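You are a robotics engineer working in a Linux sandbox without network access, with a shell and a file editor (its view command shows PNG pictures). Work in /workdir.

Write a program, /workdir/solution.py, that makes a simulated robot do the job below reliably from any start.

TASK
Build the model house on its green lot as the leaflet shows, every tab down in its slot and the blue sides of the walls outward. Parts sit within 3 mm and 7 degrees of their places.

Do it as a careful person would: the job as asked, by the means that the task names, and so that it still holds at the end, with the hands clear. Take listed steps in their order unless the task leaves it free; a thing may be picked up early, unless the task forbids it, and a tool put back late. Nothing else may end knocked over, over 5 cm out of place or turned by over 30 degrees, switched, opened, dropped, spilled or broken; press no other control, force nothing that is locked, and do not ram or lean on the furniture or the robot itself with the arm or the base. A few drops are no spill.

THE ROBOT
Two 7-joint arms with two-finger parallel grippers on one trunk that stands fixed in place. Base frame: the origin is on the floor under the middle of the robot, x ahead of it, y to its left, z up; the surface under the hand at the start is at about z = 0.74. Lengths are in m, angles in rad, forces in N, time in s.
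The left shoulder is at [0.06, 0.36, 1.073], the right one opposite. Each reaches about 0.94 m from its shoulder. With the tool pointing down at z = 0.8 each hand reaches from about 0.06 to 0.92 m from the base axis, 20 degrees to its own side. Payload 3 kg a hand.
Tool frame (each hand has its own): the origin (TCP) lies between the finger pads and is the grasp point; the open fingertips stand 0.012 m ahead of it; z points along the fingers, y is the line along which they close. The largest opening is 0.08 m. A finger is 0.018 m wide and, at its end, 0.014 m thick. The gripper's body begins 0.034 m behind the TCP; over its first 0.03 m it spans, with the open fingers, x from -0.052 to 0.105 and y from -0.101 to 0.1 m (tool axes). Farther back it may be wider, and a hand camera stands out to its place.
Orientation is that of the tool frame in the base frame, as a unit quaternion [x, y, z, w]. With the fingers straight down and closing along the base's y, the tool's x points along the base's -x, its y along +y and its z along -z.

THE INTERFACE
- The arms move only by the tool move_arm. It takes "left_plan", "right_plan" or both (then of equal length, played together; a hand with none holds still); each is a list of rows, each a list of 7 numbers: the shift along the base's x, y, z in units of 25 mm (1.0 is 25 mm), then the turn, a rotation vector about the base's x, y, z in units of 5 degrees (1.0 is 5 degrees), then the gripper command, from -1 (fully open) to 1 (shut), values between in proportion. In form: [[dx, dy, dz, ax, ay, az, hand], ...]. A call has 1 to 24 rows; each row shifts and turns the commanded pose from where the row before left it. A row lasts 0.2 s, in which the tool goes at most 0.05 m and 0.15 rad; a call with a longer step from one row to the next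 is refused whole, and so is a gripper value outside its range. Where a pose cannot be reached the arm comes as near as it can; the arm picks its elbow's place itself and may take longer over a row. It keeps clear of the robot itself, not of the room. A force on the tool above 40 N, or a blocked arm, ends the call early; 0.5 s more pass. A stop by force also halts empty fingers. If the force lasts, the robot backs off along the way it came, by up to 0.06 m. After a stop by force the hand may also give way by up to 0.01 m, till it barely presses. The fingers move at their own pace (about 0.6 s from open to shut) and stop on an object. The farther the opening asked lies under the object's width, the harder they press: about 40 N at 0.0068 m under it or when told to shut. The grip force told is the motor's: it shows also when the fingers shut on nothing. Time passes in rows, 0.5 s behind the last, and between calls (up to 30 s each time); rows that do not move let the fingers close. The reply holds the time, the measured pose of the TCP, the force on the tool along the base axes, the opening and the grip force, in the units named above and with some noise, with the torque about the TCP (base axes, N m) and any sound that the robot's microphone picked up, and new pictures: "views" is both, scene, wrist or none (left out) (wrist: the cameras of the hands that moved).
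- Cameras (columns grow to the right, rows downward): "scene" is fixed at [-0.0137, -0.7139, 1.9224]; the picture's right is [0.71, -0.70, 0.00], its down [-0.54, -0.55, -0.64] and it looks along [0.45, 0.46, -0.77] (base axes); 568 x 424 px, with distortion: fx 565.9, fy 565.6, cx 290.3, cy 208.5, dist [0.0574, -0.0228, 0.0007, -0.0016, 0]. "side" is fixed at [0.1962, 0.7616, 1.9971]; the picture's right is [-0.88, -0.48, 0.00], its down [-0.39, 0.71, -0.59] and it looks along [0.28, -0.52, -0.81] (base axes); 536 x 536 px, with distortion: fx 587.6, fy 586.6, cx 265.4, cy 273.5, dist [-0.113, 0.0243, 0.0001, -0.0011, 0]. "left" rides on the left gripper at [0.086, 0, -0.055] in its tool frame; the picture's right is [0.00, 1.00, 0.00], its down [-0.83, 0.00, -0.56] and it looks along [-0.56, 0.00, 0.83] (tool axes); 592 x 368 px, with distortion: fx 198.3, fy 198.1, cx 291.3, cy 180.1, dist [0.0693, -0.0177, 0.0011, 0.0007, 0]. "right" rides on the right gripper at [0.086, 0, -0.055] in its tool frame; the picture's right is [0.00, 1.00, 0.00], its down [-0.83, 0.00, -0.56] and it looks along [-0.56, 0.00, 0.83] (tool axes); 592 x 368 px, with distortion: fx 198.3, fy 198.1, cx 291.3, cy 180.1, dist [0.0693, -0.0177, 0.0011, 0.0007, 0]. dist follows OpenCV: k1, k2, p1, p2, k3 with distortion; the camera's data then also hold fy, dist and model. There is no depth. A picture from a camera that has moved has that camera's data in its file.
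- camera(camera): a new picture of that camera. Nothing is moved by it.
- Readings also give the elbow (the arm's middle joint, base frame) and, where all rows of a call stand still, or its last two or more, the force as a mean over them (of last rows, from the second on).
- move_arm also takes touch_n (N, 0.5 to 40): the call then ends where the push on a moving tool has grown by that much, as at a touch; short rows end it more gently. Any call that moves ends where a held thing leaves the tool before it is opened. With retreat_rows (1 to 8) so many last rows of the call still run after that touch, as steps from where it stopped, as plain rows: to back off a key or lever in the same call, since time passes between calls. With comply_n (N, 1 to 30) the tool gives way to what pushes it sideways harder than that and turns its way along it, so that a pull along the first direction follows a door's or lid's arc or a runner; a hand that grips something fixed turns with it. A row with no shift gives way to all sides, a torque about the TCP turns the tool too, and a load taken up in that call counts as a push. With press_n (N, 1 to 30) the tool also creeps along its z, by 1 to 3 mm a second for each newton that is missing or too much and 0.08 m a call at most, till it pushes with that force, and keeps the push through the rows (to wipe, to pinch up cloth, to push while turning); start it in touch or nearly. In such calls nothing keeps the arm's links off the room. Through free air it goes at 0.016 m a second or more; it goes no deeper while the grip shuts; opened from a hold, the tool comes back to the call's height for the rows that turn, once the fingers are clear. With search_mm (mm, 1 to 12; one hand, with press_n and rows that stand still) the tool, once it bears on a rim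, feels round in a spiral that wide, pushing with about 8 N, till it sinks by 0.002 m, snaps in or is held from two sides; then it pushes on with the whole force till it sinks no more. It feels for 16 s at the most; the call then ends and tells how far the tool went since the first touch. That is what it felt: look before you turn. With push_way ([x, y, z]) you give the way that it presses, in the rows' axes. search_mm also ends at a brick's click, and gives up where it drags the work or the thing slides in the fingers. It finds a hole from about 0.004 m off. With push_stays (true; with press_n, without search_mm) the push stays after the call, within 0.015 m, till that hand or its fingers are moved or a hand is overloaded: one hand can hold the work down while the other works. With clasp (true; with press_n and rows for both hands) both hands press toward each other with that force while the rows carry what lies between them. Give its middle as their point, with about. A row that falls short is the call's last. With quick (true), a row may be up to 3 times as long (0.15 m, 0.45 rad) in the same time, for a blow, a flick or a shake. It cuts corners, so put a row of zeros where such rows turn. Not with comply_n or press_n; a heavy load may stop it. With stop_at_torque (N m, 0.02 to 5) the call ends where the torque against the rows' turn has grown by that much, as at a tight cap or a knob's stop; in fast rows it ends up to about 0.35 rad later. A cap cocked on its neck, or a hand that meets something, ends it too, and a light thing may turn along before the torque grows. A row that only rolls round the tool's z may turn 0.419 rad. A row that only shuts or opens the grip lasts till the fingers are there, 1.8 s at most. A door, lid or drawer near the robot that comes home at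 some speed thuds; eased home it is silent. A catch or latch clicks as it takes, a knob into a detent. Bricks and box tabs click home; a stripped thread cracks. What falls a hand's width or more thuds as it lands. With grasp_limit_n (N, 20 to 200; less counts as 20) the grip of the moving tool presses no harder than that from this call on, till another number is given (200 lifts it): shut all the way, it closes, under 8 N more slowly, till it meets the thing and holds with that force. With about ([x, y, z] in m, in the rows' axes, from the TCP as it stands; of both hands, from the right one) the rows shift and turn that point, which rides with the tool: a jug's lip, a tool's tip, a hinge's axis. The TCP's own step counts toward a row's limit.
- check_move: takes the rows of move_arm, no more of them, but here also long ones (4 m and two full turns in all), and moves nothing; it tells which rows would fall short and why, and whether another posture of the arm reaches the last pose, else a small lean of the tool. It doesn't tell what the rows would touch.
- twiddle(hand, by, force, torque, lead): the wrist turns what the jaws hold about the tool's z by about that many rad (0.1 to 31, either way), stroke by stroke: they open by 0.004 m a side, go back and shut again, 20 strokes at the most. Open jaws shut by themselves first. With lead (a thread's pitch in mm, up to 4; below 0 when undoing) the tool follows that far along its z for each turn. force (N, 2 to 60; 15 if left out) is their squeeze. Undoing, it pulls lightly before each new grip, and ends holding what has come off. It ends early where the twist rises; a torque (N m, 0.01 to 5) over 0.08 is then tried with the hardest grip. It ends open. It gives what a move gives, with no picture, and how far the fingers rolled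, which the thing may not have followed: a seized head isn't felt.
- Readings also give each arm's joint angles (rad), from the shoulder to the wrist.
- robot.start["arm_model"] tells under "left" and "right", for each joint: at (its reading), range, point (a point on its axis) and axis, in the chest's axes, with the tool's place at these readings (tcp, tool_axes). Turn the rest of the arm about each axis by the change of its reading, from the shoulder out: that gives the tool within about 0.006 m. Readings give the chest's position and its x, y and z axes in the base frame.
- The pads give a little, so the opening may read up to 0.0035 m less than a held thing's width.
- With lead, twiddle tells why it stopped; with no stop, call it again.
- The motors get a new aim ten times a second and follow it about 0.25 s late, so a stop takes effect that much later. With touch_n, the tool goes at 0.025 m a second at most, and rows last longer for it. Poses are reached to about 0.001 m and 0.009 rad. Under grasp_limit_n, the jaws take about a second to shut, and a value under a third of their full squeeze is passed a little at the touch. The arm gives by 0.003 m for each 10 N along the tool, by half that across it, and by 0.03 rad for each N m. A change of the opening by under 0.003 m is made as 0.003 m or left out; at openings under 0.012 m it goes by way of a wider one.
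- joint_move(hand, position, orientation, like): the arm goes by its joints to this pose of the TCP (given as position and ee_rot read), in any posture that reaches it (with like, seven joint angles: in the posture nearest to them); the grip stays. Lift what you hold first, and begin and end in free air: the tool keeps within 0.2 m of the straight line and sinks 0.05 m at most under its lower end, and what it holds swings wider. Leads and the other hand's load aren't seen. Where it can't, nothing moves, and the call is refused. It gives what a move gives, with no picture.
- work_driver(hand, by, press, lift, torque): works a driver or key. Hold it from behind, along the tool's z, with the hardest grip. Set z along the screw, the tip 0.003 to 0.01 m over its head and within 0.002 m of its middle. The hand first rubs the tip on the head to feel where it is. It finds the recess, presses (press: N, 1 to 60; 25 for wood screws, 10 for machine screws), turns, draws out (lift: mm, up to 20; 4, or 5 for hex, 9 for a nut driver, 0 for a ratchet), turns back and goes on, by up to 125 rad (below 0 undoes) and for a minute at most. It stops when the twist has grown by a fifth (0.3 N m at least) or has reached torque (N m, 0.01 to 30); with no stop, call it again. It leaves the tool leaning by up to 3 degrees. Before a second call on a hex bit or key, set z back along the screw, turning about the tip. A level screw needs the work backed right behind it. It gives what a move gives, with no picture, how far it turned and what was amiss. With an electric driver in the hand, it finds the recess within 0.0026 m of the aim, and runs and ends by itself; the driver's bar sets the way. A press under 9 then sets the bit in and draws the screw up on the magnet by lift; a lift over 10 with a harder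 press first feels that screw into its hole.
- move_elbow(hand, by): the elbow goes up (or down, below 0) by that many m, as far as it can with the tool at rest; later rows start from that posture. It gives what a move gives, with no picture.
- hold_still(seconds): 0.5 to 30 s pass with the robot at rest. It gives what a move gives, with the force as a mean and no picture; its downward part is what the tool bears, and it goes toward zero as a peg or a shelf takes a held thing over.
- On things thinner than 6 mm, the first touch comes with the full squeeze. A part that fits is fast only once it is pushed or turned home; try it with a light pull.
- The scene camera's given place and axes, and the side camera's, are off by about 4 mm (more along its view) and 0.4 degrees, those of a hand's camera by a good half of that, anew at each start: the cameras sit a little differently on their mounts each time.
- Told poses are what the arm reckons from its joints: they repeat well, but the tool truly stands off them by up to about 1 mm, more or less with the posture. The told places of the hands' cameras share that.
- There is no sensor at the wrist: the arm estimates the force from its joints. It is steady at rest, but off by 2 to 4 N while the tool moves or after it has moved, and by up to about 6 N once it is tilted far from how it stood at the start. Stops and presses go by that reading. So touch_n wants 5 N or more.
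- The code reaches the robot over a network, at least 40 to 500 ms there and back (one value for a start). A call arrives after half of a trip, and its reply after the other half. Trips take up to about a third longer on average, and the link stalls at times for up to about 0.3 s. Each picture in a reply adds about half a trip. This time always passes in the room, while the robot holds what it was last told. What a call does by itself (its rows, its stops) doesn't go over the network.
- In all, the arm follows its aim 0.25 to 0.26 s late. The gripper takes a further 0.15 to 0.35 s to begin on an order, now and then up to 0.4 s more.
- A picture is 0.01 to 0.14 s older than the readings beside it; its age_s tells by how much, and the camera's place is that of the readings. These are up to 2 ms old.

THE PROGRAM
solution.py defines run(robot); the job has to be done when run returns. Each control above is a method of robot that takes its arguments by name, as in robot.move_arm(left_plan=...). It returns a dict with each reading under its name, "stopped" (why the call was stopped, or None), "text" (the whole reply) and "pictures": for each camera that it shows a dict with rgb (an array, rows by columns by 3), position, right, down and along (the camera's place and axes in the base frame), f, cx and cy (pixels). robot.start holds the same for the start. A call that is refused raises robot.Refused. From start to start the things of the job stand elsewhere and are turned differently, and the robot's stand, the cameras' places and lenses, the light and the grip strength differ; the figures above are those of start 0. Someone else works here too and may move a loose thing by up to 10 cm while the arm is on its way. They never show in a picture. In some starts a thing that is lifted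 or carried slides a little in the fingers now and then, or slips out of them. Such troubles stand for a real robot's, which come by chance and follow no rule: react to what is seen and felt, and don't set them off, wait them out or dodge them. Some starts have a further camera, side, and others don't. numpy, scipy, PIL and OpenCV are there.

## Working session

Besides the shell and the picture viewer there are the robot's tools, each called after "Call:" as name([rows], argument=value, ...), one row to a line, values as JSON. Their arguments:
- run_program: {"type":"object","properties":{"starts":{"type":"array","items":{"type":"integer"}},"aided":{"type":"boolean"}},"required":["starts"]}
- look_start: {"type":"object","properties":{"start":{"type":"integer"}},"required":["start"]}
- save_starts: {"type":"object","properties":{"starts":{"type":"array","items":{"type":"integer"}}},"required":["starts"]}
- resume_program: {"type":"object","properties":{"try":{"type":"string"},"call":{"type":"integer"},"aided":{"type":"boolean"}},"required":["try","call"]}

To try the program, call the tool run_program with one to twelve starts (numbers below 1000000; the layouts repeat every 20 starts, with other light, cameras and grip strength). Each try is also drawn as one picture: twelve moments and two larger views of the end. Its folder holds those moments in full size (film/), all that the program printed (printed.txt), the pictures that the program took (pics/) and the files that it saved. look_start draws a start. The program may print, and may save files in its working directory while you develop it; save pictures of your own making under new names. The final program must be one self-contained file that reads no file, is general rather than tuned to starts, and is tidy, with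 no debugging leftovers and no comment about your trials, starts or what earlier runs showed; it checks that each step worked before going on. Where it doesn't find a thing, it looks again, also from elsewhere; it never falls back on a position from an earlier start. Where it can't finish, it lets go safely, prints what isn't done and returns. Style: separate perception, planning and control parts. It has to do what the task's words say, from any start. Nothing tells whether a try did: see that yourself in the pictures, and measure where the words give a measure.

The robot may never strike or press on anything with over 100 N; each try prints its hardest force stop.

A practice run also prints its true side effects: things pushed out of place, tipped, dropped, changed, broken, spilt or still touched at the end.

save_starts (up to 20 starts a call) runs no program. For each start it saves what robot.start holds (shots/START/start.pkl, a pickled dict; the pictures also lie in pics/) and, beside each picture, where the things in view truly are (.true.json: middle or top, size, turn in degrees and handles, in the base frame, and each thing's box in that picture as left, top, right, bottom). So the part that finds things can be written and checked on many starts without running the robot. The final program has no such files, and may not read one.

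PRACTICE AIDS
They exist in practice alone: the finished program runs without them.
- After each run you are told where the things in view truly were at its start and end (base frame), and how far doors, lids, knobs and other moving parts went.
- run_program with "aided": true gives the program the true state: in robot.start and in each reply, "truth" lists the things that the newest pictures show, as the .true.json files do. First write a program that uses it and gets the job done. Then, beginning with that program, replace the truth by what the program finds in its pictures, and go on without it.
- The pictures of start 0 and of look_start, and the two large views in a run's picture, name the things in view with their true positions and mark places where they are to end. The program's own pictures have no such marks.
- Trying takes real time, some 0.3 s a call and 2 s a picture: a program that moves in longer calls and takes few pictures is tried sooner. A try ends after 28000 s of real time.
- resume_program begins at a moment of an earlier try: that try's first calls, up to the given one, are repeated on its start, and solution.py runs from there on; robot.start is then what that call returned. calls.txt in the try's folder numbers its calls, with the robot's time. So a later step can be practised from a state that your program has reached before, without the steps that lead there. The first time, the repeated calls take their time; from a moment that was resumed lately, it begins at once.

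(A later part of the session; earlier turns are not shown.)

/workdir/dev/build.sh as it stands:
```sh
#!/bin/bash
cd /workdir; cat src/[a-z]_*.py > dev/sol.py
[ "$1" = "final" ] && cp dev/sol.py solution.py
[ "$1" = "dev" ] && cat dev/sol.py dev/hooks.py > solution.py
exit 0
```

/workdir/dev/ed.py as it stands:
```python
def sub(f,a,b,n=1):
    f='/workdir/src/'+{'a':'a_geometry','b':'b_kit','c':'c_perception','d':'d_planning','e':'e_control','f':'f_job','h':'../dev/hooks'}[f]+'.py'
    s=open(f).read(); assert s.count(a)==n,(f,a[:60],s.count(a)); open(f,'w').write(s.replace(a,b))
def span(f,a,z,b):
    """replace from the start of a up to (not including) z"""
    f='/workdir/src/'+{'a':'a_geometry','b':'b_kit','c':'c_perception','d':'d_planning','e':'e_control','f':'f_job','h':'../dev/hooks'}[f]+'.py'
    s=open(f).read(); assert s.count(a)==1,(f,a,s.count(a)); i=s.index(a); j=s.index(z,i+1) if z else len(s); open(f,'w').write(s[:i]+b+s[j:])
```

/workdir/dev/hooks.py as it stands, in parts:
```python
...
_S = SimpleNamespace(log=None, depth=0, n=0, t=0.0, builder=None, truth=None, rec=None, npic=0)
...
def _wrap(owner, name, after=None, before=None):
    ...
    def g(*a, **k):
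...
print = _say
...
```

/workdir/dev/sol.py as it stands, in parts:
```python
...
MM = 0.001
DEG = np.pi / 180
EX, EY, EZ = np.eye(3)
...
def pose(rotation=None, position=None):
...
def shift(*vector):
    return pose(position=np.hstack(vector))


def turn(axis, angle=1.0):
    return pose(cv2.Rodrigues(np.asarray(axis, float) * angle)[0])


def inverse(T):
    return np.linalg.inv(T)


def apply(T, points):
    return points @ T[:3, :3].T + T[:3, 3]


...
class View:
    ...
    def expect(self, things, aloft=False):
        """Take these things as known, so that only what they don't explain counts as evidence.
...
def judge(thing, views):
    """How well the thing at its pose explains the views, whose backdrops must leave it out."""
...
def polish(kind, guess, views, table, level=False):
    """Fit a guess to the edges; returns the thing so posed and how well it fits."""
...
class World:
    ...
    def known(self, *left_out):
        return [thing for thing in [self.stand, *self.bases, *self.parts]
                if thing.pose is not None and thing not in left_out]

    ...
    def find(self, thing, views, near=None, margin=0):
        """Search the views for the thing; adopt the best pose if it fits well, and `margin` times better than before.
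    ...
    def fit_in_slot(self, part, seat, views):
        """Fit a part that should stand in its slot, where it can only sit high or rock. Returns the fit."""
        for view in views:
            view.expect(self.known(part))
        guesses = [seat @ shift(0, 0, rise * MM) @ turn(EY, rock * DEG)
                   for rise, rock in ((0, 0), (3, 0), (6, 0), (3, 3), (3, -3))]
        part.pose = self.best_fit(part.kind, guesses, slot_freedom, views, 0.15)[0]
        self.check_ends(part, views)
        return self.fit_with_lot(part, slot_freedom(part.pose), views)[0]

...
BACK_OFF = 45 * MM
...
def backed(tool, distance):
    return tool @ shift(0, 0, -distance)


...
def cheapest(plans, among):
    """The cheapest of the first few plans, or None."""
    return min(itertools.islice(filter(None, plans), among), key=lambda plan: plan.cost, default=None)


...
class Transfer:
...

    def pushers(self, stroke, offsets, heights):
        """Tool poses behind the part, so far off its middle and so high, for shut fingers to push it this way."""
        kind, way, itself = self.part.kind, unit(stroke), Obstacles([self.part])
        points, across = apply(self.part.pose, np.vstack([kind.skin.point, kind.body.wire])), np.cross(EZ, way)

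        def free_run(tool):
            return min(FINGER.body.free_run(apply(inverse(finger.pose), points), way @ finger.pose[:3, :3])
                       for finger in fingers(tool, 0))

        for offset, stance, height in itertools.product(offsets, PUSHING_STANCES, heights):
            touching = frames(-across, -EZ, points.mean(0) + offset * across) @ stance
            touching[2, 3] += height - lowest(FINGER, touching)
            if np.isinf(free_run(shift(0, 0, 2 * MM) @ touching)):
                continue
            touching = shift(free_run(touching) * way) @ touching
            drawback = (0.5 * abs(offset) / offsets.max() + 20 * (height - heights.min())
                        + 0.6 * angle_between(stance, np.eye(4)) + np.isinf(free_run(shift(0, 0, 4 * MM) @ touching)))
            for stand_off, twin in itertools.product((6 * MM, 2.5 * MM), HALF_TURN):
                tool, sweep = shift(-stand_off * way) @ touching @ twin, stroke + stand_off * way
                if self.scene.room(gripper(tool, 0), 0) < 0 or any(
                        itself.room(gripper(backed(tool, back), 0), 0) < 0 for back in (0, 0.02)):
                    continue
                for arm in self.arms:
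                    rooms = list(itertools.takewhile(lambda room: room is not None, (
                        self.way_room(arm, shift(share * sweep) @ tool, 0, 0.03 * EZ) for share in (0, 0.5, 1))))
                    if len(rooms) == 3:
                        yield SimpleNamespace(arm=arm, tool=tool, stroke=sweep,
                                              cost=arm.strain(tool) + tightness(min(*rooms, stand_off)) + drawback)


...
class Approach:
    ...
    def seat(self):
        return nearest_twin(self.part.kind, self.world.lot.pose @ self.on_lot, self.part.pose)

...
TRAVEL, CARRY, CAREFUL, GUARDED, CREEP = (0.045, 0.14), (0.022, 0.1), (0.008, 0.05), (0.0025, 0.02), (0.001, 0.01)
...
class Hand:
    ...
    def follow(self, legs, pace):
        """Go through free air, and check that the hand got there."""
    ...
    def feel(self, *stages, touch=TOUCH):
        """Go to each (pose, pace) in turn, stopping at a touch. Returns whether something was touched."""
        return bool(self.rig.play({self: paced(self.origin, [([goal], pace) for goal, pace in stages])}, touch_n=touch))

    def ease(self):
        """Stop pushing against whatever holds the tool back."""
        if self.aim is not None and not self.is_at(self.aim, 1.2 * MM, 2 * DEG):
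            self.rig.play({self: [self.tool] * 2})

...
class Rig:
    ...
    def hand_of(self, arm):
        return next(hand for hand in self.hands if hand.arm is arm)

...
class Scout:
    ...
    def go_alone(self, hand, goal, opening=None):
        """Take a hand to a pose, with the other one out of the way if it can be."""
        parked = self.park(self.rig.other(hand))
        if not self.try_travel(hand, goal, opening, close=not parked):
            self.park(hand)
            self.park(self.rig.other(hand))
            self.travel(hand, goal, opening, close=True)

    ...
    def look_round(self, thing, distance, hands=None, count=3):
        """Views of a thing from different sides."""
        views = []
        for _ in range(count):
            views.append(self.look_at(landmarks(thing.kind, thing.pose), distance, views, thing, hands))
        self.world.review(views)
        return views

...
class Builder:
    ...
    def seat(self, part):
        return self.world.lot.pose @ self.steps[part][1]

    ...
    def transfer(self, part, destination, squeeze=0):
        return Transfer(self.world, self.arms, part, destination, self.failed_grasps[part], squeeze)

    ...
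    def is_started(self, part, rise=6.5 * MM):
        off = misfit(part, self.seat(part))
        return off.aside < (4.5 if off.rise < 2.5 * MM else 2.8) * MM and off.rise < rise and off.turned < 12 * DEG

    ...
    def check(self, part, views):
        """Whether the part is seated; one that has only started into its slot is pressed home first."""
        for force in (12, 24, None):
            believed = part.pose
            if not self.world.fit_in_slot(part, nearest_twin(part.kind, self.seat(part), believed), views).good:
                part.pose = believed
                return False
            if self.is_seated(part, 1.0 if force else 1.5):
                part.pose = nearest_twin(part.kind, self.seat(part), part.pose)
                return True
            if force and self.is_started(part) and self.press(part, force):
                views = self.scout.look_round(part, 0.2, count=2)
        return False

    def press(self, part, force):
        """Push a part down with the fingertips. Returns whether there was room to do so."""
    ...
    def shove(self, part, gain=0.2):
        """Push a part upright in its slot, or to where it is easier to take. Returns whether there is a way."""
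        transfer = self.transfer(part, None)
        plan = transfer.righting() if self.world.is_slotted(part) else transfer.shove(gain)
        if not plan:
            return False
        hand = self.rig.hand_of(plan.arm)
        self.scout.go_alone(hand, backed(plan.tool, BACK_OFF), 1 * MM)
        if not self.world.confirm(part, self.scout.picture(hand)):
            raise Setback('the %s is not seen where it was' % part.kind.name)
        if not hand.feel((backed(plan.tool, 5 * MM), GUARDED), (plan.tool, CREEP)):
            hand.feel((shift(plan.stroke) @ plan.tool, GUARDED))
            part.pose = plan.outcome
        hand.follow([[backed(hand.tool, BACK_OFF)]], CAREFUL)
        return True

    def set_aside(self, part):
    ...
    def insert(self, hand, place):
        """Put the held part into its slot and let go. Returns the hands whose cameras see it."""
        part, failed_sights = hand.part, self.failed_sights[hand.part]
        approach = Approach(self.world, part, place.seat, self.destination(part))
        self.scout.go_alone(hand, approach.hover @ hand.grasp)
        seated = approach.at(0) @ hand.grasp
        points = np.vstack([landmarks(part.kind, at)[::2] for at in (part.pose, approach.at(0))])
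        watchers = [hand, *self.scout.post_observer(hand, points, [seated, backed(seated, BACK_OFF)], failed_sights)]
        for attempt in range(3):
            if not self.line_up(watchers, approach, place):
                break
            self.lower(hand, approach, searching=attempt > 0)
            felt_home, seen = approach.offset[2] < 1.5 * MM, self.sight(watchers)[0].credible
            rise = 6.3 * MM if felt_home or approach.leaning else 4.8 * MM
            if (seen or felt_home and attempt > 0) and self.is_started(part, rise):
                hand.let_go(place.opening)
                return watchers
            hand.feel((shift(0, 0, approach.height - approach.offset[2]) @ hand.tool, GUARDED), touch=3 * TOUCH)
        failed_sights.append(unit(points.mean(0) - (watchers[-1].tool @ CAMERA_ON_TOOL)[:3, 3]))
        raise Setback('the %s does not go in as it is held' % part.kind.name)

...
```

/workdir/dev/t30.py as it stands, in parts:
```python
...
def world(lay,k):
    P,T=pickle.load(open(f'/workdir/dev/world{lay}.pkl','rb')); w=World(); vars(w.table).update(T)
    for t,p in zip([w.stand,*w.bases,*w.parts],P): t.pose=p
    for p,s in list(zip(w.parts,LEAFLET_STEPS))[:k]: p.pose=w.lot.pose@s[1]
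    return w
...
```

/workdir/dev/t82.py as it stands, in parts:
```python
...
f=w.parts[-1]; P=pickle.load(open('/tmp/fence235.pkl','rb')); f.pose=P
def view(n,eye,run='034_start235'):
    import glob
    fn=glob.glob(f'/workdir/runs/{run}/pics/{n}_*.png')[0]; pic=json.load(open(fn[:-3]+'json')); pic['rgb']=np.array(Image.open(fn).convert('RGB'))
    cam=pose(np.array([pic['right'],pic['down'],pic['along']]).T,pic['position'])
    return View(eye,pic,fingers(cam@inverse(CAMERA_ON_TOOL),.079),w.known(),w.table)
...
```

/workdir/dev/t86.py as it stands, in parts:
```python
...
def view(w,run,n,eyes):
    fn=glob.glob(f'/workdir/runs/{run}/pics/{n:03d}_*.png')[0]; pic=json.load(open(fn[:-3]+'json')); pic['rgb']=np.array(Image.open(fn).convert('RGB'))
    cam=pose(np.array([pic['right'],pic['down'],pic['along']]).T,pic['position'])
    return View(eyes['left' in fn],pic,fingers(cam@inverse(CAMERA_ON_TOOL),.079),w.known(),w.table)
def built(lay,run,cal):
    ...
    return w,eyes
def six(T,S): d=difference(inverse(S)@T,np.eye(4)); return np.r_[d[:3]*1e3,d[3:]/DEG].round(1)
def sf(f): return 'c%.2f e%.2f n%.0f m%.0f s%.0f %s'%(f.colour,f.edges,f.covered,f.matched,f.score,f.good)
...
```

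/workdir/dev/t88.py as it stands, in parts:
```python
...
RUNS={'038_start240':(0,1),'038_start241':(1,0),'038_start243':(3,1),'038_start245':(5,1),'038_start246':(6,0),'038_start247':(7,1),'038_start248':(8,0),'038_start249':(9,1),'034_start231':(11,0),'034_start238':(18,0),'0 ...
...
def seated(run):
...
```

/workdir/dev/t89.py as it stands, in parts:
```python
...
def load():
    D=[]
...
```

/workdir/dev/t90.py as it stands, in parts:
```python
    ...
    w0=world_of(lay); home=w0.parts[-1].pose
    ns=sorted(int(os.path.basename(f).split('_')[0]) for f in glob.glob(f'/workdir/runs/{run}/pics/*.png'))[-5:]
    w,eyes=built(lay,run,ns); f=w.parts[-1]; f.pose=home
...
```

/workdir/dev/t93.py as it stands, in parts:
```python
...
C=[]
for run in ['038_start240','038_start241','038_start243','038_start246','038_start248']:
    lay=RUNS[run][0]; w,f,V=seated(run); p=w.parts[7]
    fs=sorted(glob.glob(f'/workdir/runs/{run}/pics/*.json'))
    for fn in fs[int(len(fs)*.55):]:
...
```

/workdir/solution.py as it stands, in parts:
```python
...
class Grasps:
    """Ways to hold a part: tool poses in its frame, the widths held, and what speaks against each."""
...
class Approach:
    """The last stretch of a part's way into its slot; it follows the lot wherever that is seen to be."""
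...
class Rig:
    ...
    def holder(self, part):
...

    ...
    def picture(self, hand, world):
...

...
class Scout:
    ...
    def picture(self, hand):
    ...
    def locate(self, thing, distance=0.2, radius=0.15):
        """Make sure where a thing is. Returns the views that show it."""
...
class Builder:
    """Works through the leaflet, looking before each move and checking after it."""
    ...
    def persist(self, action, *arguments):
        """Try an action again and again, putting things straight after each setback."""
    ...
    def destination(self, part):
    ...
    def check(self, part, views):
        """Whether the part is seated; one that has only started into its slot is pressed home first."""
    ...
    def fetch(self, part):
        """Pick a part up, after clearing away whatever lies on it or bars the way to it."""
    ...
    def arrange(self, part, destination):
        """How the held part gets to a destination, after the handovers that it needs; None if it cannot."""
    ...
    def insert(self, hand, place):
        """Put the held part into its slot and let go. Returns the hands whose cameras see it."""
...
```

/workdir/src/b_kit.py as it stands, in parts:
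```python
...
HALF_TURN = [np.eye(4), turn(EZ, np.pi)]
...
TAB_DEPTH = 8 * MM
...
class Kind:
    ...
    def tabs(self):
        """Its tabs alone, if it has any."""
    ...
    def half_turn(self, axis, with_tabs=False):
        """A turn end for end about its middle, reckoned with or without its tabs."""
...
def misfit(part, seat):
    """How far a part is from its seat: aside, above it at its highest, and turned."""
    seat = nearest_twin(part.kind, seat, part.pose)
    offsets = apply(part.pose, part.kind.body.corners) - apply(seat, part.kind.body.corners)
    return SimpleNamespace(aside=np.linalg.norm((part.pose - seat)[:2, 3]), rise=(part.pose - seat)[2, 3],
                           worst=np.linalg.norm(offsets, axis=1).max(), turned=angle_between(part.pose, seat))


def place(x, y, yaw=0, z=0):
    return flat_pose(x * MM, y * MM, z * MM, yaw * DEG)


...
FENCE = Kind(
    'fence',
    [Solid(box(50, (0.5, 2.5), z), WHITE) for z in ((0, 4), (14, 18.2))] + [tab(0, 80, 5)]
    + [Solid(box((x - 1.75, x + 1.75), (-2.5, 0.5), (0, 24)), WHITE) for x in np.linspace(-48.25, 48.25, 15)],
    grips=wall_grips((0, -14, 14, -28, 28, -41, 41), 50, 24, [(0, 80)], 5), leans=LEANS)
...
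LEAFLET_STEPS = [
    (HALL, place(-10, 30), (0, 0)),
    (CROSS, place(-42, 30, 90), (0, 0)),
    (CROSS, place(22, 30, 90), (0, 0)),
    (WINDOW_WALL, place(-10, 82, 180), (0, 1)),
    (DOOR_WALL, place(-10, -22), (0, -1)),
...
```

View /workdir/v/a.png

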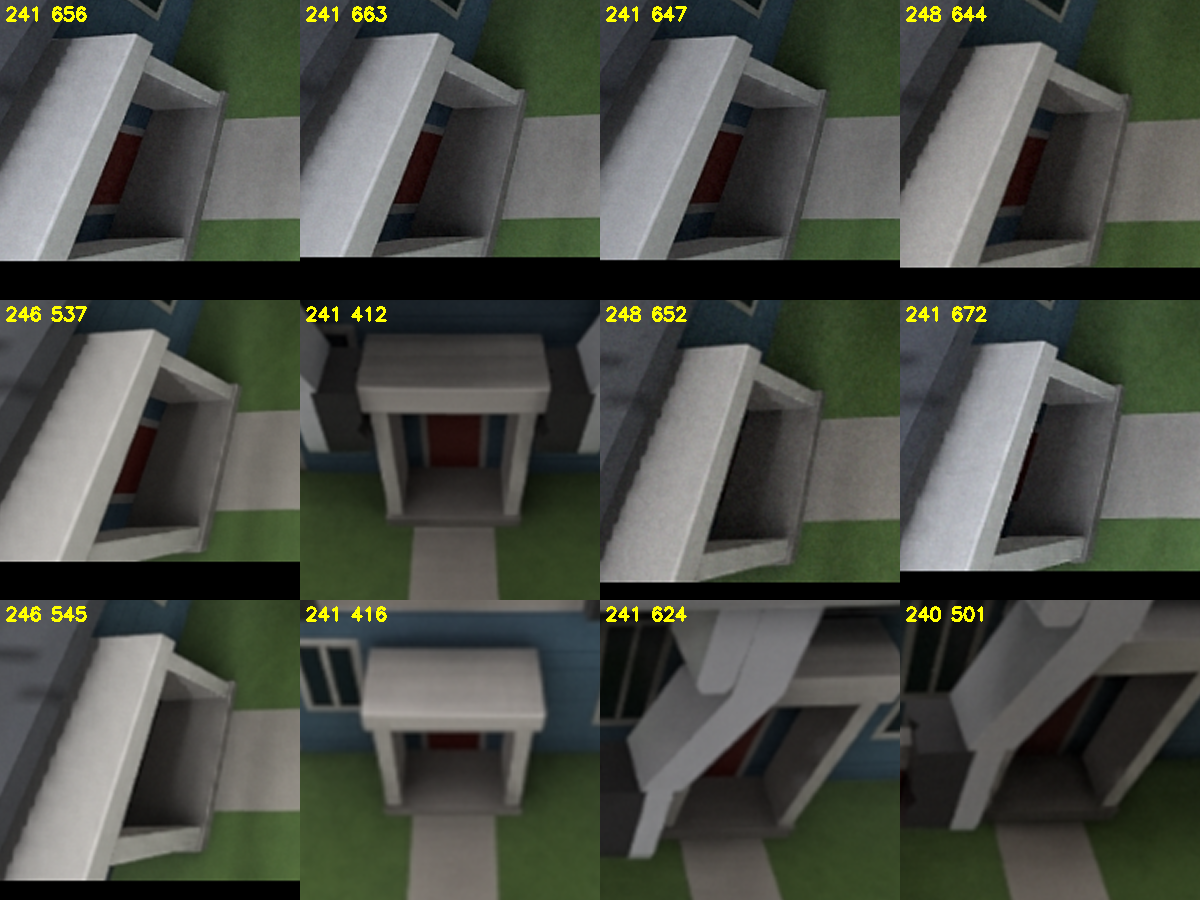

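```bash
cd /workdir/dev; cat > /tmp/p.py <<'E'
from ed import *
sub('b','''    """How far a part is from its seat: aside, above it at its highest, and turned."""''','''    """How far a part is from its seat: aside, above it, at its worst corner, and turned."""''')
sub('b','''def place(x, y, yaw=0, z=0):''','''def caught_end(part, seat):
    """The way toward that end of a part whose tab stands on the rim of the slot, if only one end is in; or None."""
    if not part.kind.tabs:
        return None
    corners = part.kind.tabs.body.corners
    feet = apply(part.pose, corners[corners[:, 2] < 0.5 * MM - TAB_DEPTH])
    depths = seat[2, 3] - feet[:, 2]
    if not -1.5 * MM < depths.min() < 2.5 * MM or np.ptp(depths) < 4 * MM or misfit(part, seat).worst > 12 * MM:
        return None
    return seat[:3, 0] * np.sign((feet[depths.argmin()] - seat[:3, 3]) @ seat[:3, 0])


def place(x, y, yaw=0, z=0):''')
sub('c','''        """Fit a part that should stand in its slot, where it can only sit high or rock. Returns the fit."""''',
 '''        """Fit a part that should stand in its slot, where it may sit high, rock or be caught. Returns the fit."""''')
sub('c','''        guesses = [seat @ shift(0, 0, rise * MM) @ turn(EY, rock * DEG)
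                   for rise, rock in ((0, 0), (3, 0), (6, 0), (3, 3), (3, -3))]
''','''        guesses = [seat @ shift(along * MM, 0, rise * MM) @ turn(EY, rock * DEG) for along, rise, rock in (
            (0, 0, 0), (0, 3, 0), (0, 6, 0), (0, 3, 3), (0, 3, -3), (-2, 4, 4.5), (2, 4, -4.5))]
''')
sub('d','''    def pushers(self, stroke, offsets, heights):''','''    def unhooking(self, end):
        """How the fingertips can push a part back from that end of its slot on whose rim it is caught."""
        stroke, heights = -4 * MM * end, self.part.pose[2, 3] + np.arange(4, 20, 3) * MM
        plan = cheapest(self.pushers(stroke, np.array([0, -4, 4]) * MM, heights), 30)
        if plan:
            plan.outcome = shift(stroke / 2) @ self.part.pose
        return plan

    def pushers(self, stroke, offsets, heights):''')
sub('f','''        """Whether the part is seated; one that has only started into its slot is pressed home first."""''',
 '''        """Whether the part is seated; one that has only started into its slot is helped home first."""''')
sub('f','''            if force and self.is_started(part) and self.press(part, force):
                views = self.scout.look_round(part, 0.2, count=2)
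        return False
''','''            if force and (self.unhook(part) or self.is_started(part)) and self.press(part, force):
                views = self.scout.look_round(part, 0.2, count=2)
        return False

    def unhook(self, part):
        """Slide a part off the rim of its slot. Returns whether it was caught there, and there was room to do so."""
        end = caught_end(part, self.seat(part))
        plan = end is not None and self.transfer(part, None).unhooking(end)
        if plan:
            hand = self.rig.hand_of(plan.arm)
            self.scout.go_alone(hand, backed(plan.tool, BACK_OFF), 1 * MM)
            if hand.push(plan.tool, plan.stroke, CREEP):
                part.pose = plan.outcome
        return bool(plan)
''')
sub('f','''        if not hand.feel((backed(plan.tool, 5 * MM), GUARDED), (plan.tool, CREEP)):
            hand.feel((shift(plan.stroke) @ plan.tool, GUARDED))
            part.pose = plan.outcome
        hand.follow([[backed(hand.tool, BACK_OFF)]], CAREFUL)
        return True
''','''        if hand.push(plan.tool, plan.stroke, GUARDED):
            part.pose = plan.outcome
        return True
''')
sub('f','''            if (seen or felt_home and attempt > 0) and self.is_started(part, rise):
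''','''            is_in = self.is_started(part, rise) and caught_end(part, self.seat(part)) is None
            if is_in and (seen or felt_home and attempt > 0):
''')
sub('e','''    def ease(self):''','''    def push(self, start, stroke, pace):
        """Feel the way to a pose, make a stroke from there and back off. Returns whether the way was free."""
        is_free = not self.feel((backed(start, 5 * MM), GUARDED), (start, CREEP))
        if is_free:
            self.feel((shift(stroke) @ start, pace))
        self.follow([[backed(self.tool, BACK_OFF)]], CAREFUL)
        return is_free

    def ease(self):''')
E
PYTHONPATH=. python /tmp/p.py; ./build.sh none; cat > t94.py <<'E'
from t88 import *
k=int(sys.argv[1])
if k==0:
    run='038_start244'; w,eyes=built(4,run,(548,550,555,557,560,568,570,572,574,577)); f=w.parts[-1]; seat=f.pose@HALF_TURN[1]
    for ns in ((548,550),(555,557,560),(568,570),(572,574,577)):
        V=[view(w,run,n,eyes) for n in ns]; fit=w.fit_in_slot(f,seat,V); S=w.lot.pose@LEAFLET_STEPS[-1][1]@HALF_TURN[1]
        print('  ->',six(f.pose,S),sf(fit),caught_end(f,S)); f.pose=seat
for run in list(RUNS)[k::2]:
    w,f,V=seated(run); rel=inverse(w.lot.pose)@f.pose; msg=run[-3:]
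    for vs in (V[:2],V[2:],V[1:2],V[3:4]):
        f.pose=w.lot.pose@rel; fit=w.fit_in_slot(f,f.pose,vs); o=misfit(f,w.lot.pose@rel)
        msg+=' | a%.1f r%.1f t%.1f e%.2f n%.0f %s'%(o.aside*1e3,o.rise*1e3,o.turned/DEG,fit.edges,fit.covered,'' if fit.good else 'BAD')
    f.pose=w.lot.pose@rel; bad=[]
    for p,s in list(zip(w.parts,LEAFLET_STEPS))[3:-1]:
        fit=w.fit_in_slot(p,w.lot.pose@s[1],V[2:]); o=misfit(p,w.lot.pose@s[1])
        if fit.covered>500 and (not fit.good or o.rise>1.8*MM or o.aside>2.3*MM): bad.append('%s a%.1f r%.1f t%.1f e%.2f'%(p.kind.name,o.aside*1e3,o.rise*1e3,o.turned/DEG,fit.edges))
        p.pose=w.lot.pose@s[1]
    print(msg,bad,flush=True)
E
(timeout 500 python t94.py 0 > /tmp/o0 2>&1 & timeout 500 python t94.py 1 > /tmp/o1 2>&1; wait); cat /tmp/o0 /tmp/o1
```

```text
  -> [ 3.3  0.2  3.8 -0.  -4.6  0.3] c0.57 e0.71 n2942 m673 s1607 True [ 0.998  0.07  -0.002]
  -> [ 3.1  0.5  3.7 -0.4 -5.1 -0.2] c2.28 e0.76 n5017 m1355 s8079 True [ 0.997  0.072 -0.002]
  -> [ 2.1  0.2  3.5 -0.5 -5.1 -0. ] c2.32 e0.73 n2907 m651 s4358 True [ 0.997  0.073 -0.002]
  -> [ 2.   0.4  4.  -0.1 -5.1 -0.1] c1.45 e0.75 n3276 m919 s3608 True [ 0.997  0.072 -0.002]
240 | a0.4 r-0.2 t0.6 e0.76 n2235  | a0.6 r-0.1 t0.4 e0.78 n5612  | a0.9 r0.6 t0.8 e0.71 n724  | a0.3 r0.1 t0.2 e0.73 n853  []
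243 | a0.4 r-1.4 t0.4 e0.70 n1697  | a0.7 r-0.5 t0.7 e0.73 n4584  | a0.2 r-1.0 t0.3 e0.65 n286 BAD | a0.6 r-0.6 t0.4 e0.79 n2572  []
246 | a0.1 r-1.0 t0.4 e0.68 n2228  | a0.4 r-0.3 t0.6 e0.79 n4520  | a0.0 r-1.2 t0.1 e0.61 n640  | a0.1 r-0.3 t0.4 e0.90 n2176  []
248 | a0.7 r-1.4 t0.4 e0.70 n2482  | a0.9 r0.4 t0.5 e0.79 n3262  | a0.2 r-2.2 t0.4 e0.61 n876  | a1.2 r-0.5 t0.4 e0.93 n927  []
231 | a0.3 r-0.2 t0.2 e0.66 n2307  | a0.2 r-0.6 t0.2 e0.73 n4397  | a0.1 r-0.0 t0.2 e0.65 n1632  | a0.7 r-0.2 t0.3 e0.80 n741  []
234 | a0.5 r-1.2 t0.5 e0.62 n2412  | a0.3 r-0.9 t0.3 e0.70 n3401  | a0.1 r-1.8 t0.4 e0.53 n894 BAD | a0.7 r-0.0 t0.4 e0.85 n1229  []
237 | a0.6 r-1.3 t0.6 e0.77 n2518  | a0.4 r-0.3 t0.3 e0.72 n4687  | a0.8 r-0.3 t0.4 e0.80 n1833  | a0.2 r-0.4 t0.6 e0.74 n1464  []
241 | a0.3 r-1.0 t0.3 e0.65 n2527  | a0.1 r-0.4 t0.7 e0.73 n3476  | a0.2 r-1.7 t0.2 e0.54 n861 BAD | a0.4 r-0.0 t0.4 e0.89 n1252  []
245 | a0.1 r-1.1 t0.4 e0.75 n2202  | a0.5 r-0.7 t0.2 e0.81 n4426  | a0.1 r-1.3 t0.2 e0.66 n513  | a0.7 r-0.4 t0.2 e0.80 n2561  []
247 | a0.1 r-0.0 t0.3 e0.71 n2847  | a0.8 r-0.4 t0.4 e0.67 n1074  | a0.4 r0.1 t0.5 e0.67 n1536  | a0.5 r-0.0 t0.0 e0.00 n0 BAD []
249 | a0.1 r-0.6 t0.5 e0.70 n2585  | a0.1 r0.2 t0.1 e0.70 n4061  | a0.1 r-1.6 t0.1 e0.63 n793  | a0.5 r-0.1 t1.0 e0.56 n1520 BAD []
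238 | a0.2 r-1.3 t0.2 e0.67 n2169  | a0.5 r-0.2 t0.4 e0.75 n3736  | a0.2 r-1.8 t0.3 e0.60 n704 BAD | a0.4 r0.0 t0.3 e0.82 n1361  []
242 | a0.7 r-0.4 t0.5 e0.79 n2583  | a1.0 r-0.8 t0.3 e0.78 n5527  | a0.1 r-0.8 t0.4 e0.61 n322 BAD | a0.0 r0.7 t0.2 e0.71 n894  ['chimney a2.5 r0.8 t1.7 e0.74']
233 | a0.6 r-0.7 t0.5 e0.76 n2600  | a0.8 r1.2 t0.5 e0.69 n3094  | a1.4 r0.2 t0.4 e0.79 n1855  | a0.2 r-0.2 t0.4 e0.88 n997  []
```

```bash
cd /workdir/dev; ls /tmp/fence235.pkl; cat > t95.py <<'E'
from t86 import *
import os
def looks(run,P,lo):
    out=[]
    for fn in sorted(glob.glob(f'/workdir/runs/{run}/pics/*.json')):
        n=int(os.path.basename(fn).split('_')[0]); j=json.load(open(fn)); d=P-j['position']; r=np.linalg.norm(d)
        if n>=lo and ('left' in fn or 'right' in fn) and .15<r<.33 and d@j['along']/r>.85: out.append(n)
    return out
if sys.argv[1]=='0':
    run='034_start235'; P=np.array([.626,.103,.742]); ns=looks(run,P,615); print(ns)
    w,eyes=built(15,run,ns[:8]); f=w.parts[-1]; sets=[ns[k:k+2] for k in range(0,min(len(ns)-1,16),2)]
else:
    run='038_start248'; ns=sorted(int(os.path.basename(f).split('_')[0]) for f in glob.glob(f'/workdir/runs/{run}/pics/*.png')); print([n for n in ns if n>600])
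    w,eyes=built(8,run,ns[-5:]); f=w.parts[-1]; ns=[n for n in ns if n>608][:8]; P=w.lot.middle
    for n in ns:
        j=json.load(open(glob.glob(f'/workdir/runs/{run}/pics/{n}_*.json')[0])); a=np.array(j['along']); p=np.array(j['position']); print(n,(p+a*(.745-p[2])/a[2]).round(2))
    sets=[ns[k:k+2] for k in range(0,7)]
for s in sets:
    V=[view(w,run,n,eyes) for n in s]; f.pose=None
    if sys.argv[1]=='1':
        j=V[0].camera; P=j[:3,3]+j[:3,2]*(.745-j[2,3])/j[2,2]
    sure,at=w.find(f,V,(P,.15))
    if sure:
        for v in V: v.expect(w.known(f))
        t,fl=polish(FENCE,f.pose@FENCE.half_turn(EZ),V,w.table)
        print(s,f.middle,'y up %.2f'%f.pose[2,1],'z',f.pose[:3,2].round(2),sf(judge(f,V)),'| flipped',sf(fl),flush=True)
    else: print(s,'no')
E
(timeout 500 python t95.py 0 > /tmp/o0 2>&1 & timeout 500 python t95.py 1 > /tmp/o1 2>&1; wait); cat /tmp/o0 /tmp/o1
```

```text
/tmp/fence235.pkl
[620, 622, 624, 626, 628, 631, 633, 635, 637, 639, 641, 644, 646, 648, 650, 652, 654, 657, 659, 661, 663, 665, 667, 670, 672, 674, 676, 678, 680, 682, 685, 687, 689, 691, 693, 695, 697, 700, 702, 704, 706, 708, 710, 712, 714, 717, 719, 721, 723]
[620, 622] [0.625 0.103 0.744] y up 1.00 z [-0.17 -0.99  0.02] c1.00 e0.72 n2339 m871 s1815 True | flipped c0.88 e0.72 n2260 m934 s1618 True
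[624, 626] [0.627 0.103 0.744] y up 1.00 z [-0.17 -0.98  0.  ] c1.03 e0.71 n5802 m1191 s4454 True | flipped c0.99 e0.66 n5603 m1179 s3922 True
[628, 631] [0.626 0.104 0.744] y up 1.00 z [-0.17 -0.99 -0.  ] c1.50 e0.79 n5309 m1683 s6692 True | flipped c1.41 e0.69 n4964 m1554 s4470 True
[633, 635] [0.628 0.103 0.744] y up 1.00 z [-0.17 -0.98 -0.  ] c1.10 e0.84 n5935 m1379 s6676 True | flipped c0.96 e0.68 n5718 m1178 s4186 True
[637, 639] [0.626 0.104 0.744] y up 1.00 z [-0.17 -0.99 -0.  ] c1.51 e0.81 n5315 m1710 s6945 True | flipped c1.49 e0.71 n4934 m1585 s4979 True
[641, 644] [0.628 0.103 0.744] y up 1.00 z [-0.17 -0.99 -0.  ] c1.13 e0.84 n5875 m1377 s6706 True | flipped c1.00 e0.68 n5662 m1178 s4236 True
[646, 648] [0.626 0.103 0.745] y up -1.00 z [-0.17 -0.98 -0.06] c1.05 e0.53 n5264 m1218 s2330 False | flipped c1.50 e0.80 n5371 m1712 s7396 True
[650, 652] [0.626 0.104 0.744] y up 1.00 z [-0.17 -0.98  0.  ] c0.91 e0.65 n5806 m1042 s3456 True | flipped c1.01 e0.70 n5513 m1185 s4071 True
[603, 606, 610, 622, 624, 626, 628, 630, 634, 644, 645, 648, 649, 652, 653, 658, 660, 664]
610 [0.66 0.41 0.74]
622 [0.77 0.37 0.74]
624 [0.52 0.28 0.74]
626 [0.53 0.35 0.74]
628 [0.55 0.35 0.74]
630 [0.73 0.37 0.74]
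634 [0.67 0.41 0.74]
644 [ 0.6  -0.07  0.74]
[610, 622] [0.656 0.411 0.765] y up -0.00 z [-0.  0.  1.] c2.77 e0.80 n1791 m545 s3731 True | flipped c2.57 e0.65 n1951 m424 s2499 True
[622, 624] [0.656 0.411 0.765] y up -0.00 z [-0.  0.  1.] c2.65 e0.72 n1229 m485 s2009 True | flipped c2.52 e0.73 n1284 m468 s2043 True
[624, 626] [0.657 0.412 0.765] y up 0.02 z [-0.   -0.02  1.  ] c2.05 e0.76 n2845 m746 s4229 True | flipped c1.88 e0.67 n2836 m650 s2997 True
[626, 628] [0.655 0.413 0.767] y up -0.00 z [0.01 0.01 1.  ] c1.96 e0.67 n3826 m742 s4163 True | flipped c2.03 e0.55 n4030 m630 s3043 False
[628, 630] [0.656 0.412 0.765] y up -0.00 z [-0.  0.  1.] c2.68 e0.78 n3070 m731 s5950 True | flipped c2.46 e0.68 n3205 m758 s4433 True
[630, 634] [0.656 0.411 0.765] y up -0.00 z [-0.  0.  1.] c2.78 e0.80 n2840 m692 s6021 True | flipped c2.60 e0.71 n2820 m655 s4429 True
[634, 644] [0.656 0.411 0.765] y up 0.00 z [-0.  0.  1.] c2.70 e0.72 n1288 m274 s2114 True | flipped c2.80 e0.89 n1358 m370 s3586 True
```

```bash
cd /workdir/dev; sed -n '/^class Grasps/,/^def [a-z]/p' ../src/d_planning.py | head -50; sed -n 1,60p hooks.py; sed -n '/^class Destination/,/^def [a-z]/p' ../src/d_planning.py | head -20
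```

```text
class Grasps:
    """Ways to hold a part: tool poses in its frame, the widths held, and what speaks against each."""

    # Points on the gripper's leading surfaces; the last column tells which finger they ride with.
    PROBES = np.array(
        [(x, y, -34, 0) for x in (-17, 17) for y in range(-100, 101, 10)]
        + [(*corner, 0) for corner in box(17, 101, (-100, -100)) [::2] + box((-52, 110), 15, (-80, -48))]
        + [(x, side * y, z, side) for side in (-1, 1) for x in (-9, 9) for y, z in ((3, 12), (17, 12), (29, -22))],
        np.float32)

    def __init__(self, poses, widths, costs):
        self.poses, self.widths, self.costs = np.array(poses), np.array(widths), np.array(costs)

    def unlike(self, failed):
        """The same grasps, with those marked down that are like the failed ones."""
        return Grasps(self.poses, self.widths,
                      self.costs + sum(1.5 * likeness(self.poses, grasp, 12 * MM) for grasp in failed))

    def probes(self, tools, chosen):
        points = self.PROBES[:, :3] * np.float32(MM) + (
            self.widths[chosen, None] / 2 * self.PROBES[:, 3])[..., None].astype(np.float32) * EY.astype(np.float32)
        tools = tools.astype(np.float32)
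        return points @ tools[:, :3, :3].transpose(0, 2, 1) + tools[:, None, :3, 3]


@lru_cache(None)
def grasps_of(kind):


# ---- development hooks ----
import os as _os, time as _time, pickle as _pickle, traceback as _tb, functools as _ft
np.set_printoptions(precision=1, suppress=True, linewidth=200)
_S = SimpleNamespace(log=None, depth=0, n=0, t=0.0, builder=None, truth=None, rec=None, npic=0)
def _log(*a):
    if _S.log: print('%4d %5.0f %4.0f %s%s' % (_S.n, _S.t, _time.process_time(), ' ' * _S.depth, ' '.join(map(str, a))), file=_S.log, flush=True)
def _mm(v): return np.round(np.asarray(v) * 1e3, 1)
def _six(d): return '%s %s' % (_mm(d[:3]), np.round(d[3:] / DEG, 1))
def _name(a):
    if isinstance(a, Thing): return a.kind.name
    if isinstance(a, Hand): return a.name
    if isinstance(a, float): return '%.3f' % a
    if isinstance(a, Exception): return repr(a)
    return ''
def _wrap(owner, name, after=None, before=None):
    f = getattr(owner, name) if not isinstance(owner, dict) else owner[name]
    @_ft.wraps(f)
    def g(*a, **k):
        pre = before(*a, **k) if before else None
        if not after: _log(name, *filter(None, map(_name, a)))
        _S.depth += 1
        try: r = f(*a, **k)
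        finally: _S.depth -= 1
        if after:
            m = after(r, pre, *a, **k)
            if m: _log(name, m)
        return r
    if isinstance(owner, dict): owner[name] = g
    else: setattr(owner, name, g)
_TN = {'hall wall': 'notched hall wall', 'gable': 'gable wall', 'lot': 'model lot'}
def _err(th):
    if not _S.truth or th.pose is None: return ''
    key = th.kind.name.split()[0]
    c = [t for t in _S.truth if key in t['name']]
    if not c: return ''
    t = min(c, key=lambda t: np.linalg.norm(th.middle - t['centre']))
    return 'ERR%s' % _mm(th.middle - t['centre'])
def _fit(f): return 'c%.1f e%.2f n%.0f %s' % (f.colour, f.edges, f.covered, 'ok' if f.good else 'BAD')
def _off(part):
    b = _S.builder
    if part not in b.steps or b.world.lot.pose is None: return ''
    s = nearest_twin(part.kind, b.seat(part), part.pose); d = difference(inverse(s) @ part.pose, np.eye(4))
    return 'seat ' + _six(d) if np.linalg.norm(d[:3]) < .1 else ''
def _tilt(T): return 'tilt%.0f' % (np.arccos(np.clip(-T[2, 2], -1, 1)) / DEG)
for _n in ('install', 'recover', 'press', 'set_aside', 'abandon', 'clear_away', 'clear_neighbour', 'dislodge', 'take', 'shove', 'pick_up', 'hand_over', 'put_down', 'insert', 'withdraw', 'mend', 'lower'):
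    if hasattr(Builder, _n): _wrap(Builder, _n)
for _n in ('sidestep', 'survey', 'hunt', 'locate', 'sweep_table'): _wrap(Scout, _n)
_wrap(globals(), 'search', lambda r, p, kind, views, *a, **k: '%s v%d %s' % (kind.name, len(views), r and '%s at %s z%s %s' % (_fit(r[1]), _mm(r[0].middle).round(), np.round(r[0].pose[:3, 2] * 100), _err(r[0]))))
_wrap(World, 'absent', lambda r, p, *a: r and str([t.kind.name for t in r]))
_wrap(World, 'calibrate', lambda r, p, w, views: ' | '.join(_six(difference(h.eye.mount, np.eye(4))) for h in _S.builder.rig.hands) + ' table %.1f %s' % (w.table.height * 1e3, _err(w.lot)))
_J = []
_wrap(globals(), 'judge', lambda r, p, *a: _J.__setitem__(slice(None), [r]))
_wrap(World, 'confirm', lambda r, p, w, part, *a: '%s %s %s %s' % (r, _fit(_J[0]), _six(difference(part.pose, p)), _err(part)), lambda w, part, *a: part.pose)
_wrap(World, 'fit_in_hand', lambda r, p, w, part, tool, *a, **k: '%s in tool %s %s' % (_fit(r), _six(difference(inverse(tool) @ part.pose, inverse(tool) @ p)), _err(part)), lambda w, part, *a, **k: part.pose)
_wrap(World, 'fit_with_lot', lambda r, p, w, part, f, views: 'part %s lot %s dlot %s %s slack %s' % (_fit(r[0]), _fit(r[1]), _six(difference(w.lot.pose, p)), _off(part), [_six(difference(v.slack, np.eye(4))) for v in views[1:]]), lambda w, *a: w.lot.pose)
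_wrap(Transfer, 'pick', lambda r, p, t: r and '%s %s g%s o%.0f' % (r.arm.name, _tilt(t.part.pose @ r.grasp), _mm(r.grasp[:3, 3]), r.opening * 1e3) or 'NONE')
_wrap(Transfer, 'place', lambda r, p, t, arm, g, w: r and '%s %s k%d c%.1f' % (arm.name, _tilt(r.seat @ g), r.index, r.cost) or 'NONE')
def _force(h): return np.array(h.rig.reading[h.name + '_force'])
class Destination:
    """Poses in which a part may be let go, and what speaks against each.

    side, height: where the part comes in from
    blindness:    how much of it is hidden there along each of the sight lines
    twins:        further turns in which a part that is already held may take these poses
    """

    def __init__(self, seats, costs, side=np.zeros(3), height=25 * MM, blindness=np.zeros(len(SIGHT_LINES)),
                 twins=np.eye(4)[None]):
        self.seats, self.costs = np.array(seats), np.array(costs, float)
        self.side, self.height, self.blindness, self.twins = side, height, blindness, twins
        self.lead_in = side + height * EZ


def in_order(costs, tries=None):
```

```bash
cd /workdir/dev; sed -n '60,200p' hooks.py | cut -c1-220 | tail -32; cat > /tmp/hook2.py <<'E'


_F = SimpleNamespace(off=0, rock=0, guard=True, on=False)
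_at, _lower, _caught, _transfer, _dest = Approach.at, Builder.lower, caught_end, Builder.transfer, Builder.destination
Approach.at = lambda a, rise, aside=0: _at(a, rise, aside) @ (shift(_F.off * MM, 0, 0) @ turn(EY, _F.rock * DEG) if _F.on else np.eye(4))
def _lw(b, hand, approach, searching):
    _F.on = not searching
    try: _lower(b, hand, approach, searching)
    finally: _F.on = False
Builder.lower = _lw
def _tr(b, part, destination, squeeze=0):
    t = _transfer(b, part, destination, squeeze); g = t.grasps
    t.grasps = Grasps(g.poses, g.widths, g.costs + np.where((np.abs(g.poses[:, 2, 3] - .029) < .001) & (np.abs(g.poses[:, 0, 3]) < .001), 0, 6))
    return t
Builder.transfer = _tr
def _ds(b, part):
    d = _dest(b, part); d.costs = np.array([50., 0, 1.5]); return d
Builder.destination = _ds
_wrap(Builder, 'unhook', lambda r, p, b, part: str(r))
def _build(b):
    global caught_end
    b.persist(b.scout.survey); f = b.world.parts[-1]; started = Builder.is_started
    def truth():
        c = [t for t in _S.truth or () if 'fence' in t['name']]; l = [t for t in _S.truth or () if 'lot' in t['name']]
        return c and (apply(inverse(b.seat(f)), np.array(c[0]['centre'])) * 1e3 - (0, 0, 8)).round(1), l and np.round(l[0]['centre'], 4).tolist()
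    for off, rock, guard in ((2.5, -4.5, False), (-2.5, 4.5, False), (2.5, -2, True), (-2, 0, False), (0, 0, True)):
        _F.off, _F.rock = off, rock
        def go():
            global caught_end
            if not b.rig.holder(f):
                b.scout.locate(f); b.fetch(f)
            place = b.arrange(f, b.destination(f))
            if not guard:
                caught_end = lambda *a: None; Builder.is_started = lambda *a: True
            try: return b.insert(b.rig.holder(f), place)
            finally: caught_end = _caught; Builder.is_started = started
        watchers = b.persist(go); views = [b.scout.picture(h) for h in watchers]; t0 = truth()
        ok = b.check(f, views); print(off, rock, guard, 'let go', t0, 'check', ok, truth())
Builder.build = _build
E
./build.sh dev; cat /tmp/hook2.py >> ../solution.py
```

```text
            q = dict(r); q.pop('text', None) if r.get('truth') else None
            q['pictures'] = {n: dict(p, rgb=cv2.imencode('.png', p['rgb'], [cv2.IMWRITE_PNG_COMPRESSION, 1])[1]) for n, p in (r.get('pictures') or {}).items() if name != 'start'}
            _pickle.dump((name, k, q), _S.rec); _S.rec.flush()
    def __getattr__(s, name):
        def call(**k):
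            r = getattr(s.robot, name)(**k); _S.n += 1; _S.t = r.get('t', _S.t)
            s.keep(name, k, r)
            if r.get('stopped') and 'as much as was asked' not in r['stopped']: _log('STOPPED', r['stopped'][:150])
            for line in r.get('text', '').split('\n'):
                if 'sound' in line.lower() or 'heard' in line.lower(): _log('SOUND', line[:100])
            return r
        return call
_run, _print = run, print
def _say(*a, **k):
    if 'file' not in k: _log('SAY', *a)
    _print(*a, **k)
print = _say
def run(robot, replay=None):
    _S.log = replay or open('log.txt', 'w'); _S.rec = None if replay else open('rec.pkl', 'wb')
    try: _run(_Robot(robot))
    except Exception: _log(_tb.format_exc()); _print(_tb.format_exc()[-600:])
    _print('calls', _S.n, 'sim', round(_S.t), 'cpu', round(_time.process_time()))
def _risk(R, route):
    P = np.array([R.ends[0], *sum(route[0], []), *sum(route[1], [])]); s = np.array([separation(a, b) for a, b in zip(P, P[1:])])
    h = (P[:, :3, :3] @ R.load.middle + P[:, :3, 3])[:, 2] - R.scene.floor
    return 'len %.2f risk %.3f peak %.2f hmean %.0f hmax %.0f' % (s.sum(), s @ R.peril(P[1:]), R.peril(P).max(), 1e3 * (s @ h[1:]) / s.sum(), 1e3 * h.max())
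def _low(r, t0, R):
    if not R.load or not r or separation(*R.ends) < 0.08: return
    dt = _time.process_time() - t0
    old = 'FAKE' in _os.environ and next(filter(None, (R.overhead(w, R.slacks(b)) for b in (7 * MM, 2 * MM) for w in (0.012, 0.004))), None)
    return 'route %s %.1fs NEW %s OLD %s' % (R.load.kind.name.split()[0], dt, _risk(R, r), old and _risk(R, old))
_wrap(Router, 'plan', _low, lambda R: _time.process_time())
```

Call:
run_program(starts=[250,251], aided=true)

```text
start 250: the program ran to its end; ended at 496 s after 248 calls; force stops 0; side effects: none; picture: runs/039_start250/film.png
truly, at the start (base frame, m): model lot middle [0.598, -0.028, 0.751], turned 1.0 degrees; notched hall wall middle [0.681, 0.178, 0.778], turned 20.0 degrees; cross wall middle [0.669, 0.21, 0.778], turned 20.0 degrees; cross wall middle [0.657, 0.242, 0.778], turned 20.0 degrees; window wall middle [0.645, 0.274, 0.779], turned 20.0 degrees; door wall middle [0.634, 0.306, 0.779], turned 20.0 degrees; gable wall middle [0.622, 0.338, 0.793], turned 20.0 degrees; gable wall middle [0.61, 0.37, 0.793], turned 20.0 degrees; picket fence middle [0.598, 0.402, 0.764], turned 20.0 degrees; model chimney middle [0.565, -0.21, 0.804], turned -90.0 degrees; model porch middle [0.402, -0.378, 0.766], turned 70.0 degrees; model cypress middle [0.595, -0.525, 0.753], turned 166.0 degrees; model cypress middle [0.501, -0.312, 0.756], turned -97.0 degrees; model cherry tree middle [0.427, -0.223, 0.774], turned 57.0 degrees; model yard sign middle [0.446, -0.427, 0.768], turned -179.0 degrees; model roof middle [0.869, -0.373, 0.764], turned -118.0 degrees
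truly, at the end (base frame, m): model lot middle [0.598, -0.028, 0.751], turned 1.0 degrees; notched hall wall middle [0.681, 0.178, 0.778], turned 20.0 degrees; cross wall middle [0.669, 0.21, 0.778], turned 20.0 degrees; cross wall middle [0.657, 0.242, 0.778], turned 20.0 degrees; window wall middle [0.645, 0.274, 0.779], turned 20.0 degrees; door wall middle [0.634, 0.306, 0.779], turned 20.0 degrees; gable wall middle [0.622, 0.338, 0.793], turned 20.0 degrees; gable wall middle [0.61, 0.37, 0.793], turned 20.0 degrees; picket fence middle [0.63, -0.117, 0.769], turned 1.0 degrees; model chimney middle [0.565, -0.21, 0.804], turned -90.0 degrees; model porch middle [0.402, -0.378, 0.766], turned 70.0 degrees; model cypress middle [0.595, -0.525, 0.753], turned 166.0 degrees; model cypress middle [0.501, -0.312, 0.756], turned -97.0 degrees; model cherry tree middle [0.427, -0.223, 0.774], turned 57.0 degrees; model yard sign middle [0.446, -0.427, 0.768], turned -179.0 degrees; model roof middle [0.869, -0.373, 0.764], turned -118.0 degrees
setback: the fence has shifted in the fingers
setback: the fence or the lot has shifted
2.5 -4.5 False let go (array([ 2.7, -1.5,  2.6]), [0.598, -0.028, 0.751]) check True (array([-0.1,  0.9, -2.4]), [0.598, -0.028, 0.751])
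-2.5 4.5 False let go (array([-1.9,  0.5,  2.6]), [0.598, -0.028, 0.751]) check True (array([-0.8,  0.2, -2.1]), [0.598, -0.028, 0.751])
2.5 -2 True let go (array([-0.5,  1.4, -2.4]), [0.598, -0.028, 0.751]) check True (array([-0.3,  1.3, -2.4]), [0.598, -0.028, 0.751])
-2 0 False let go (array([-0.7,  1.4, -2.3]), [0.598, -0.028, 0.751]) check True (array([-0.5,  1.5, -2.4]), [0.598, -0.028, 0.751])
0 0 True let go (array([-0.6,  1.4, -2.3]), [0.598, -0.028, 0.751]) check True (array([-0.5,  1.4, -2.3]), [0.598, -0.028, 0.751])
not done: hall wall, cross wall, cross wall, window wall, door wall, gable, gable, porch, chimney, roof, cherry tree, cypress, cypress, sign, fence
calls 248 sim 496 cpu 67

start 251: the program ran to its end; ended at 482 s after 239 calls; force stops 0; side effects: none; picture: runs/039_start251/film.png
truly, at the start (base frame, m): model lot middle [0.696, 0.084, 0.751], turned 10.0 degrees; notched hall wall middle [0.677, 0.264, 0.778], turned 9.0 degrees; cross wall middle [0.672, 0.298, 0.778], turned 9.0 degrees; cross wall middle [0.667, 0.331, 0.778], turned 9.0 degrees; window wall middle [0.661, 0.365, 0.779], turned 9.0 degrees; door wall middle [0.656, 0.399, 0.779], turned 9.0 degrees; gable wall middle [0.651, 0.432, 0.793], turned 9.0 degrees; gable wall middle [0.646, 0.466, 0.793], turned 9.0 degrees; picket fence middle [0.641, 0.499, 0.764], turned 9.0 degrees; model chimney middle [0.665, -0.16, 0.804], turned -90.0 degrees; model porch middle [0.518, -0.294, 0.766], turned 71.0 degrees; model cypress middle [0.752, -0.109, 0.753], turned 90.0 degrees; model cypress middle [0.663, -0.486, 0.753], turned -6.0 degrees; model cherry tree middle [0.665, -0.371, 0.782], turned -90.0 degrees; model yard sign middle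 [0.474, -0.071, 0.768], turned -18.0 degrees; model roof middle [0.818, -0.278, 0.764], turned -63.0 degrees
truly, at the end (base frame, m): model lot middle [0.696, 0.084, 0.751], turned 10.0 degrees; notched hall wall middle [0.677, 0.264, 0.778], turned 9.0 degrees; cross wall middle [0.672, 0.298, 0.778], turned 9.0 degrees; cross wall middle [0.667, 0.331, 0.778], turned 9.0 degrees; window wall middle [0.661, 0.365, 0.779], turned 9.0 degrees; door wall middle [0.656, 0.399, 0.779], turned 9.0 degrees; gable wall middle [0.651, 0.432, 0.793], turned 9.0 degrees; gable wall middle [0.646, 0.466, 0.793], turned 9.0 degrees; picket fence middle [0.741, 0.001, 0.769], turned 10.0 degrees; model chimney middle [0.665, -0.16, 0.804], turned -90.0 degrees; model porch middle [0.518, -0.294, 0.766], turned 71.0 degrees; model cypress middle [0.752, -0.109, 0.753], turned 90.0 degrees; model cypress middle [0.663, -0.486, 0.753], turned -6.0 degrees; model cherry tree middle [0.665, -0.371, 0.782], turned -90.0 degrees; model yard sign middle [0.474, -0.071, 0.768], turned -18.0 degrees; model roof middle [0.818, -0.278, 0.764], turned -63.0 degrees
2.5 -4.5 False let go (array([2.9, 0.7, 4.6]), [0.696, 0.084, 0.751]) check True (array([-1.2, -0.1, -0.3]), [0.696, 0.084, 0.751])
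-2.5 4.5 False let go (array([-0.9,  0.5,  4.5]), [0.696, 0.084, 0.751]) check True (array([-0. ,  0.8, -0.8]), [0.696, 0.084, 0.751])
2.5 -2 True let go (array([-0.1,  1.4, -0.4]), [0.696, 0.084, 0.751]) check True (array([ 0.1,  1.3, -0.5]), [0.696, 0.084, 0.751])
-2 0 False let go (array([-0.1,  1.4, -0.6]), [0.696, 0.084, 0.751]) check True (array([-0.1,  1.4, -0.6]), [0.696, 0.084, 0.751])
0 0 True let go (array([-0. ,  1.2, -0.4]), [0.696, 0.084, 0.751]) check True (array([-0.1,  1.4, -0.6]), [0.696, 0.084, 0.751])
not done: hall wall, cross wall, cross wall, window wall, door wall, gable, gable, porch, chimney, roof, cherry tree, cypress, cypress, sign, fence
calls 239 sim 482 cpu 61
```

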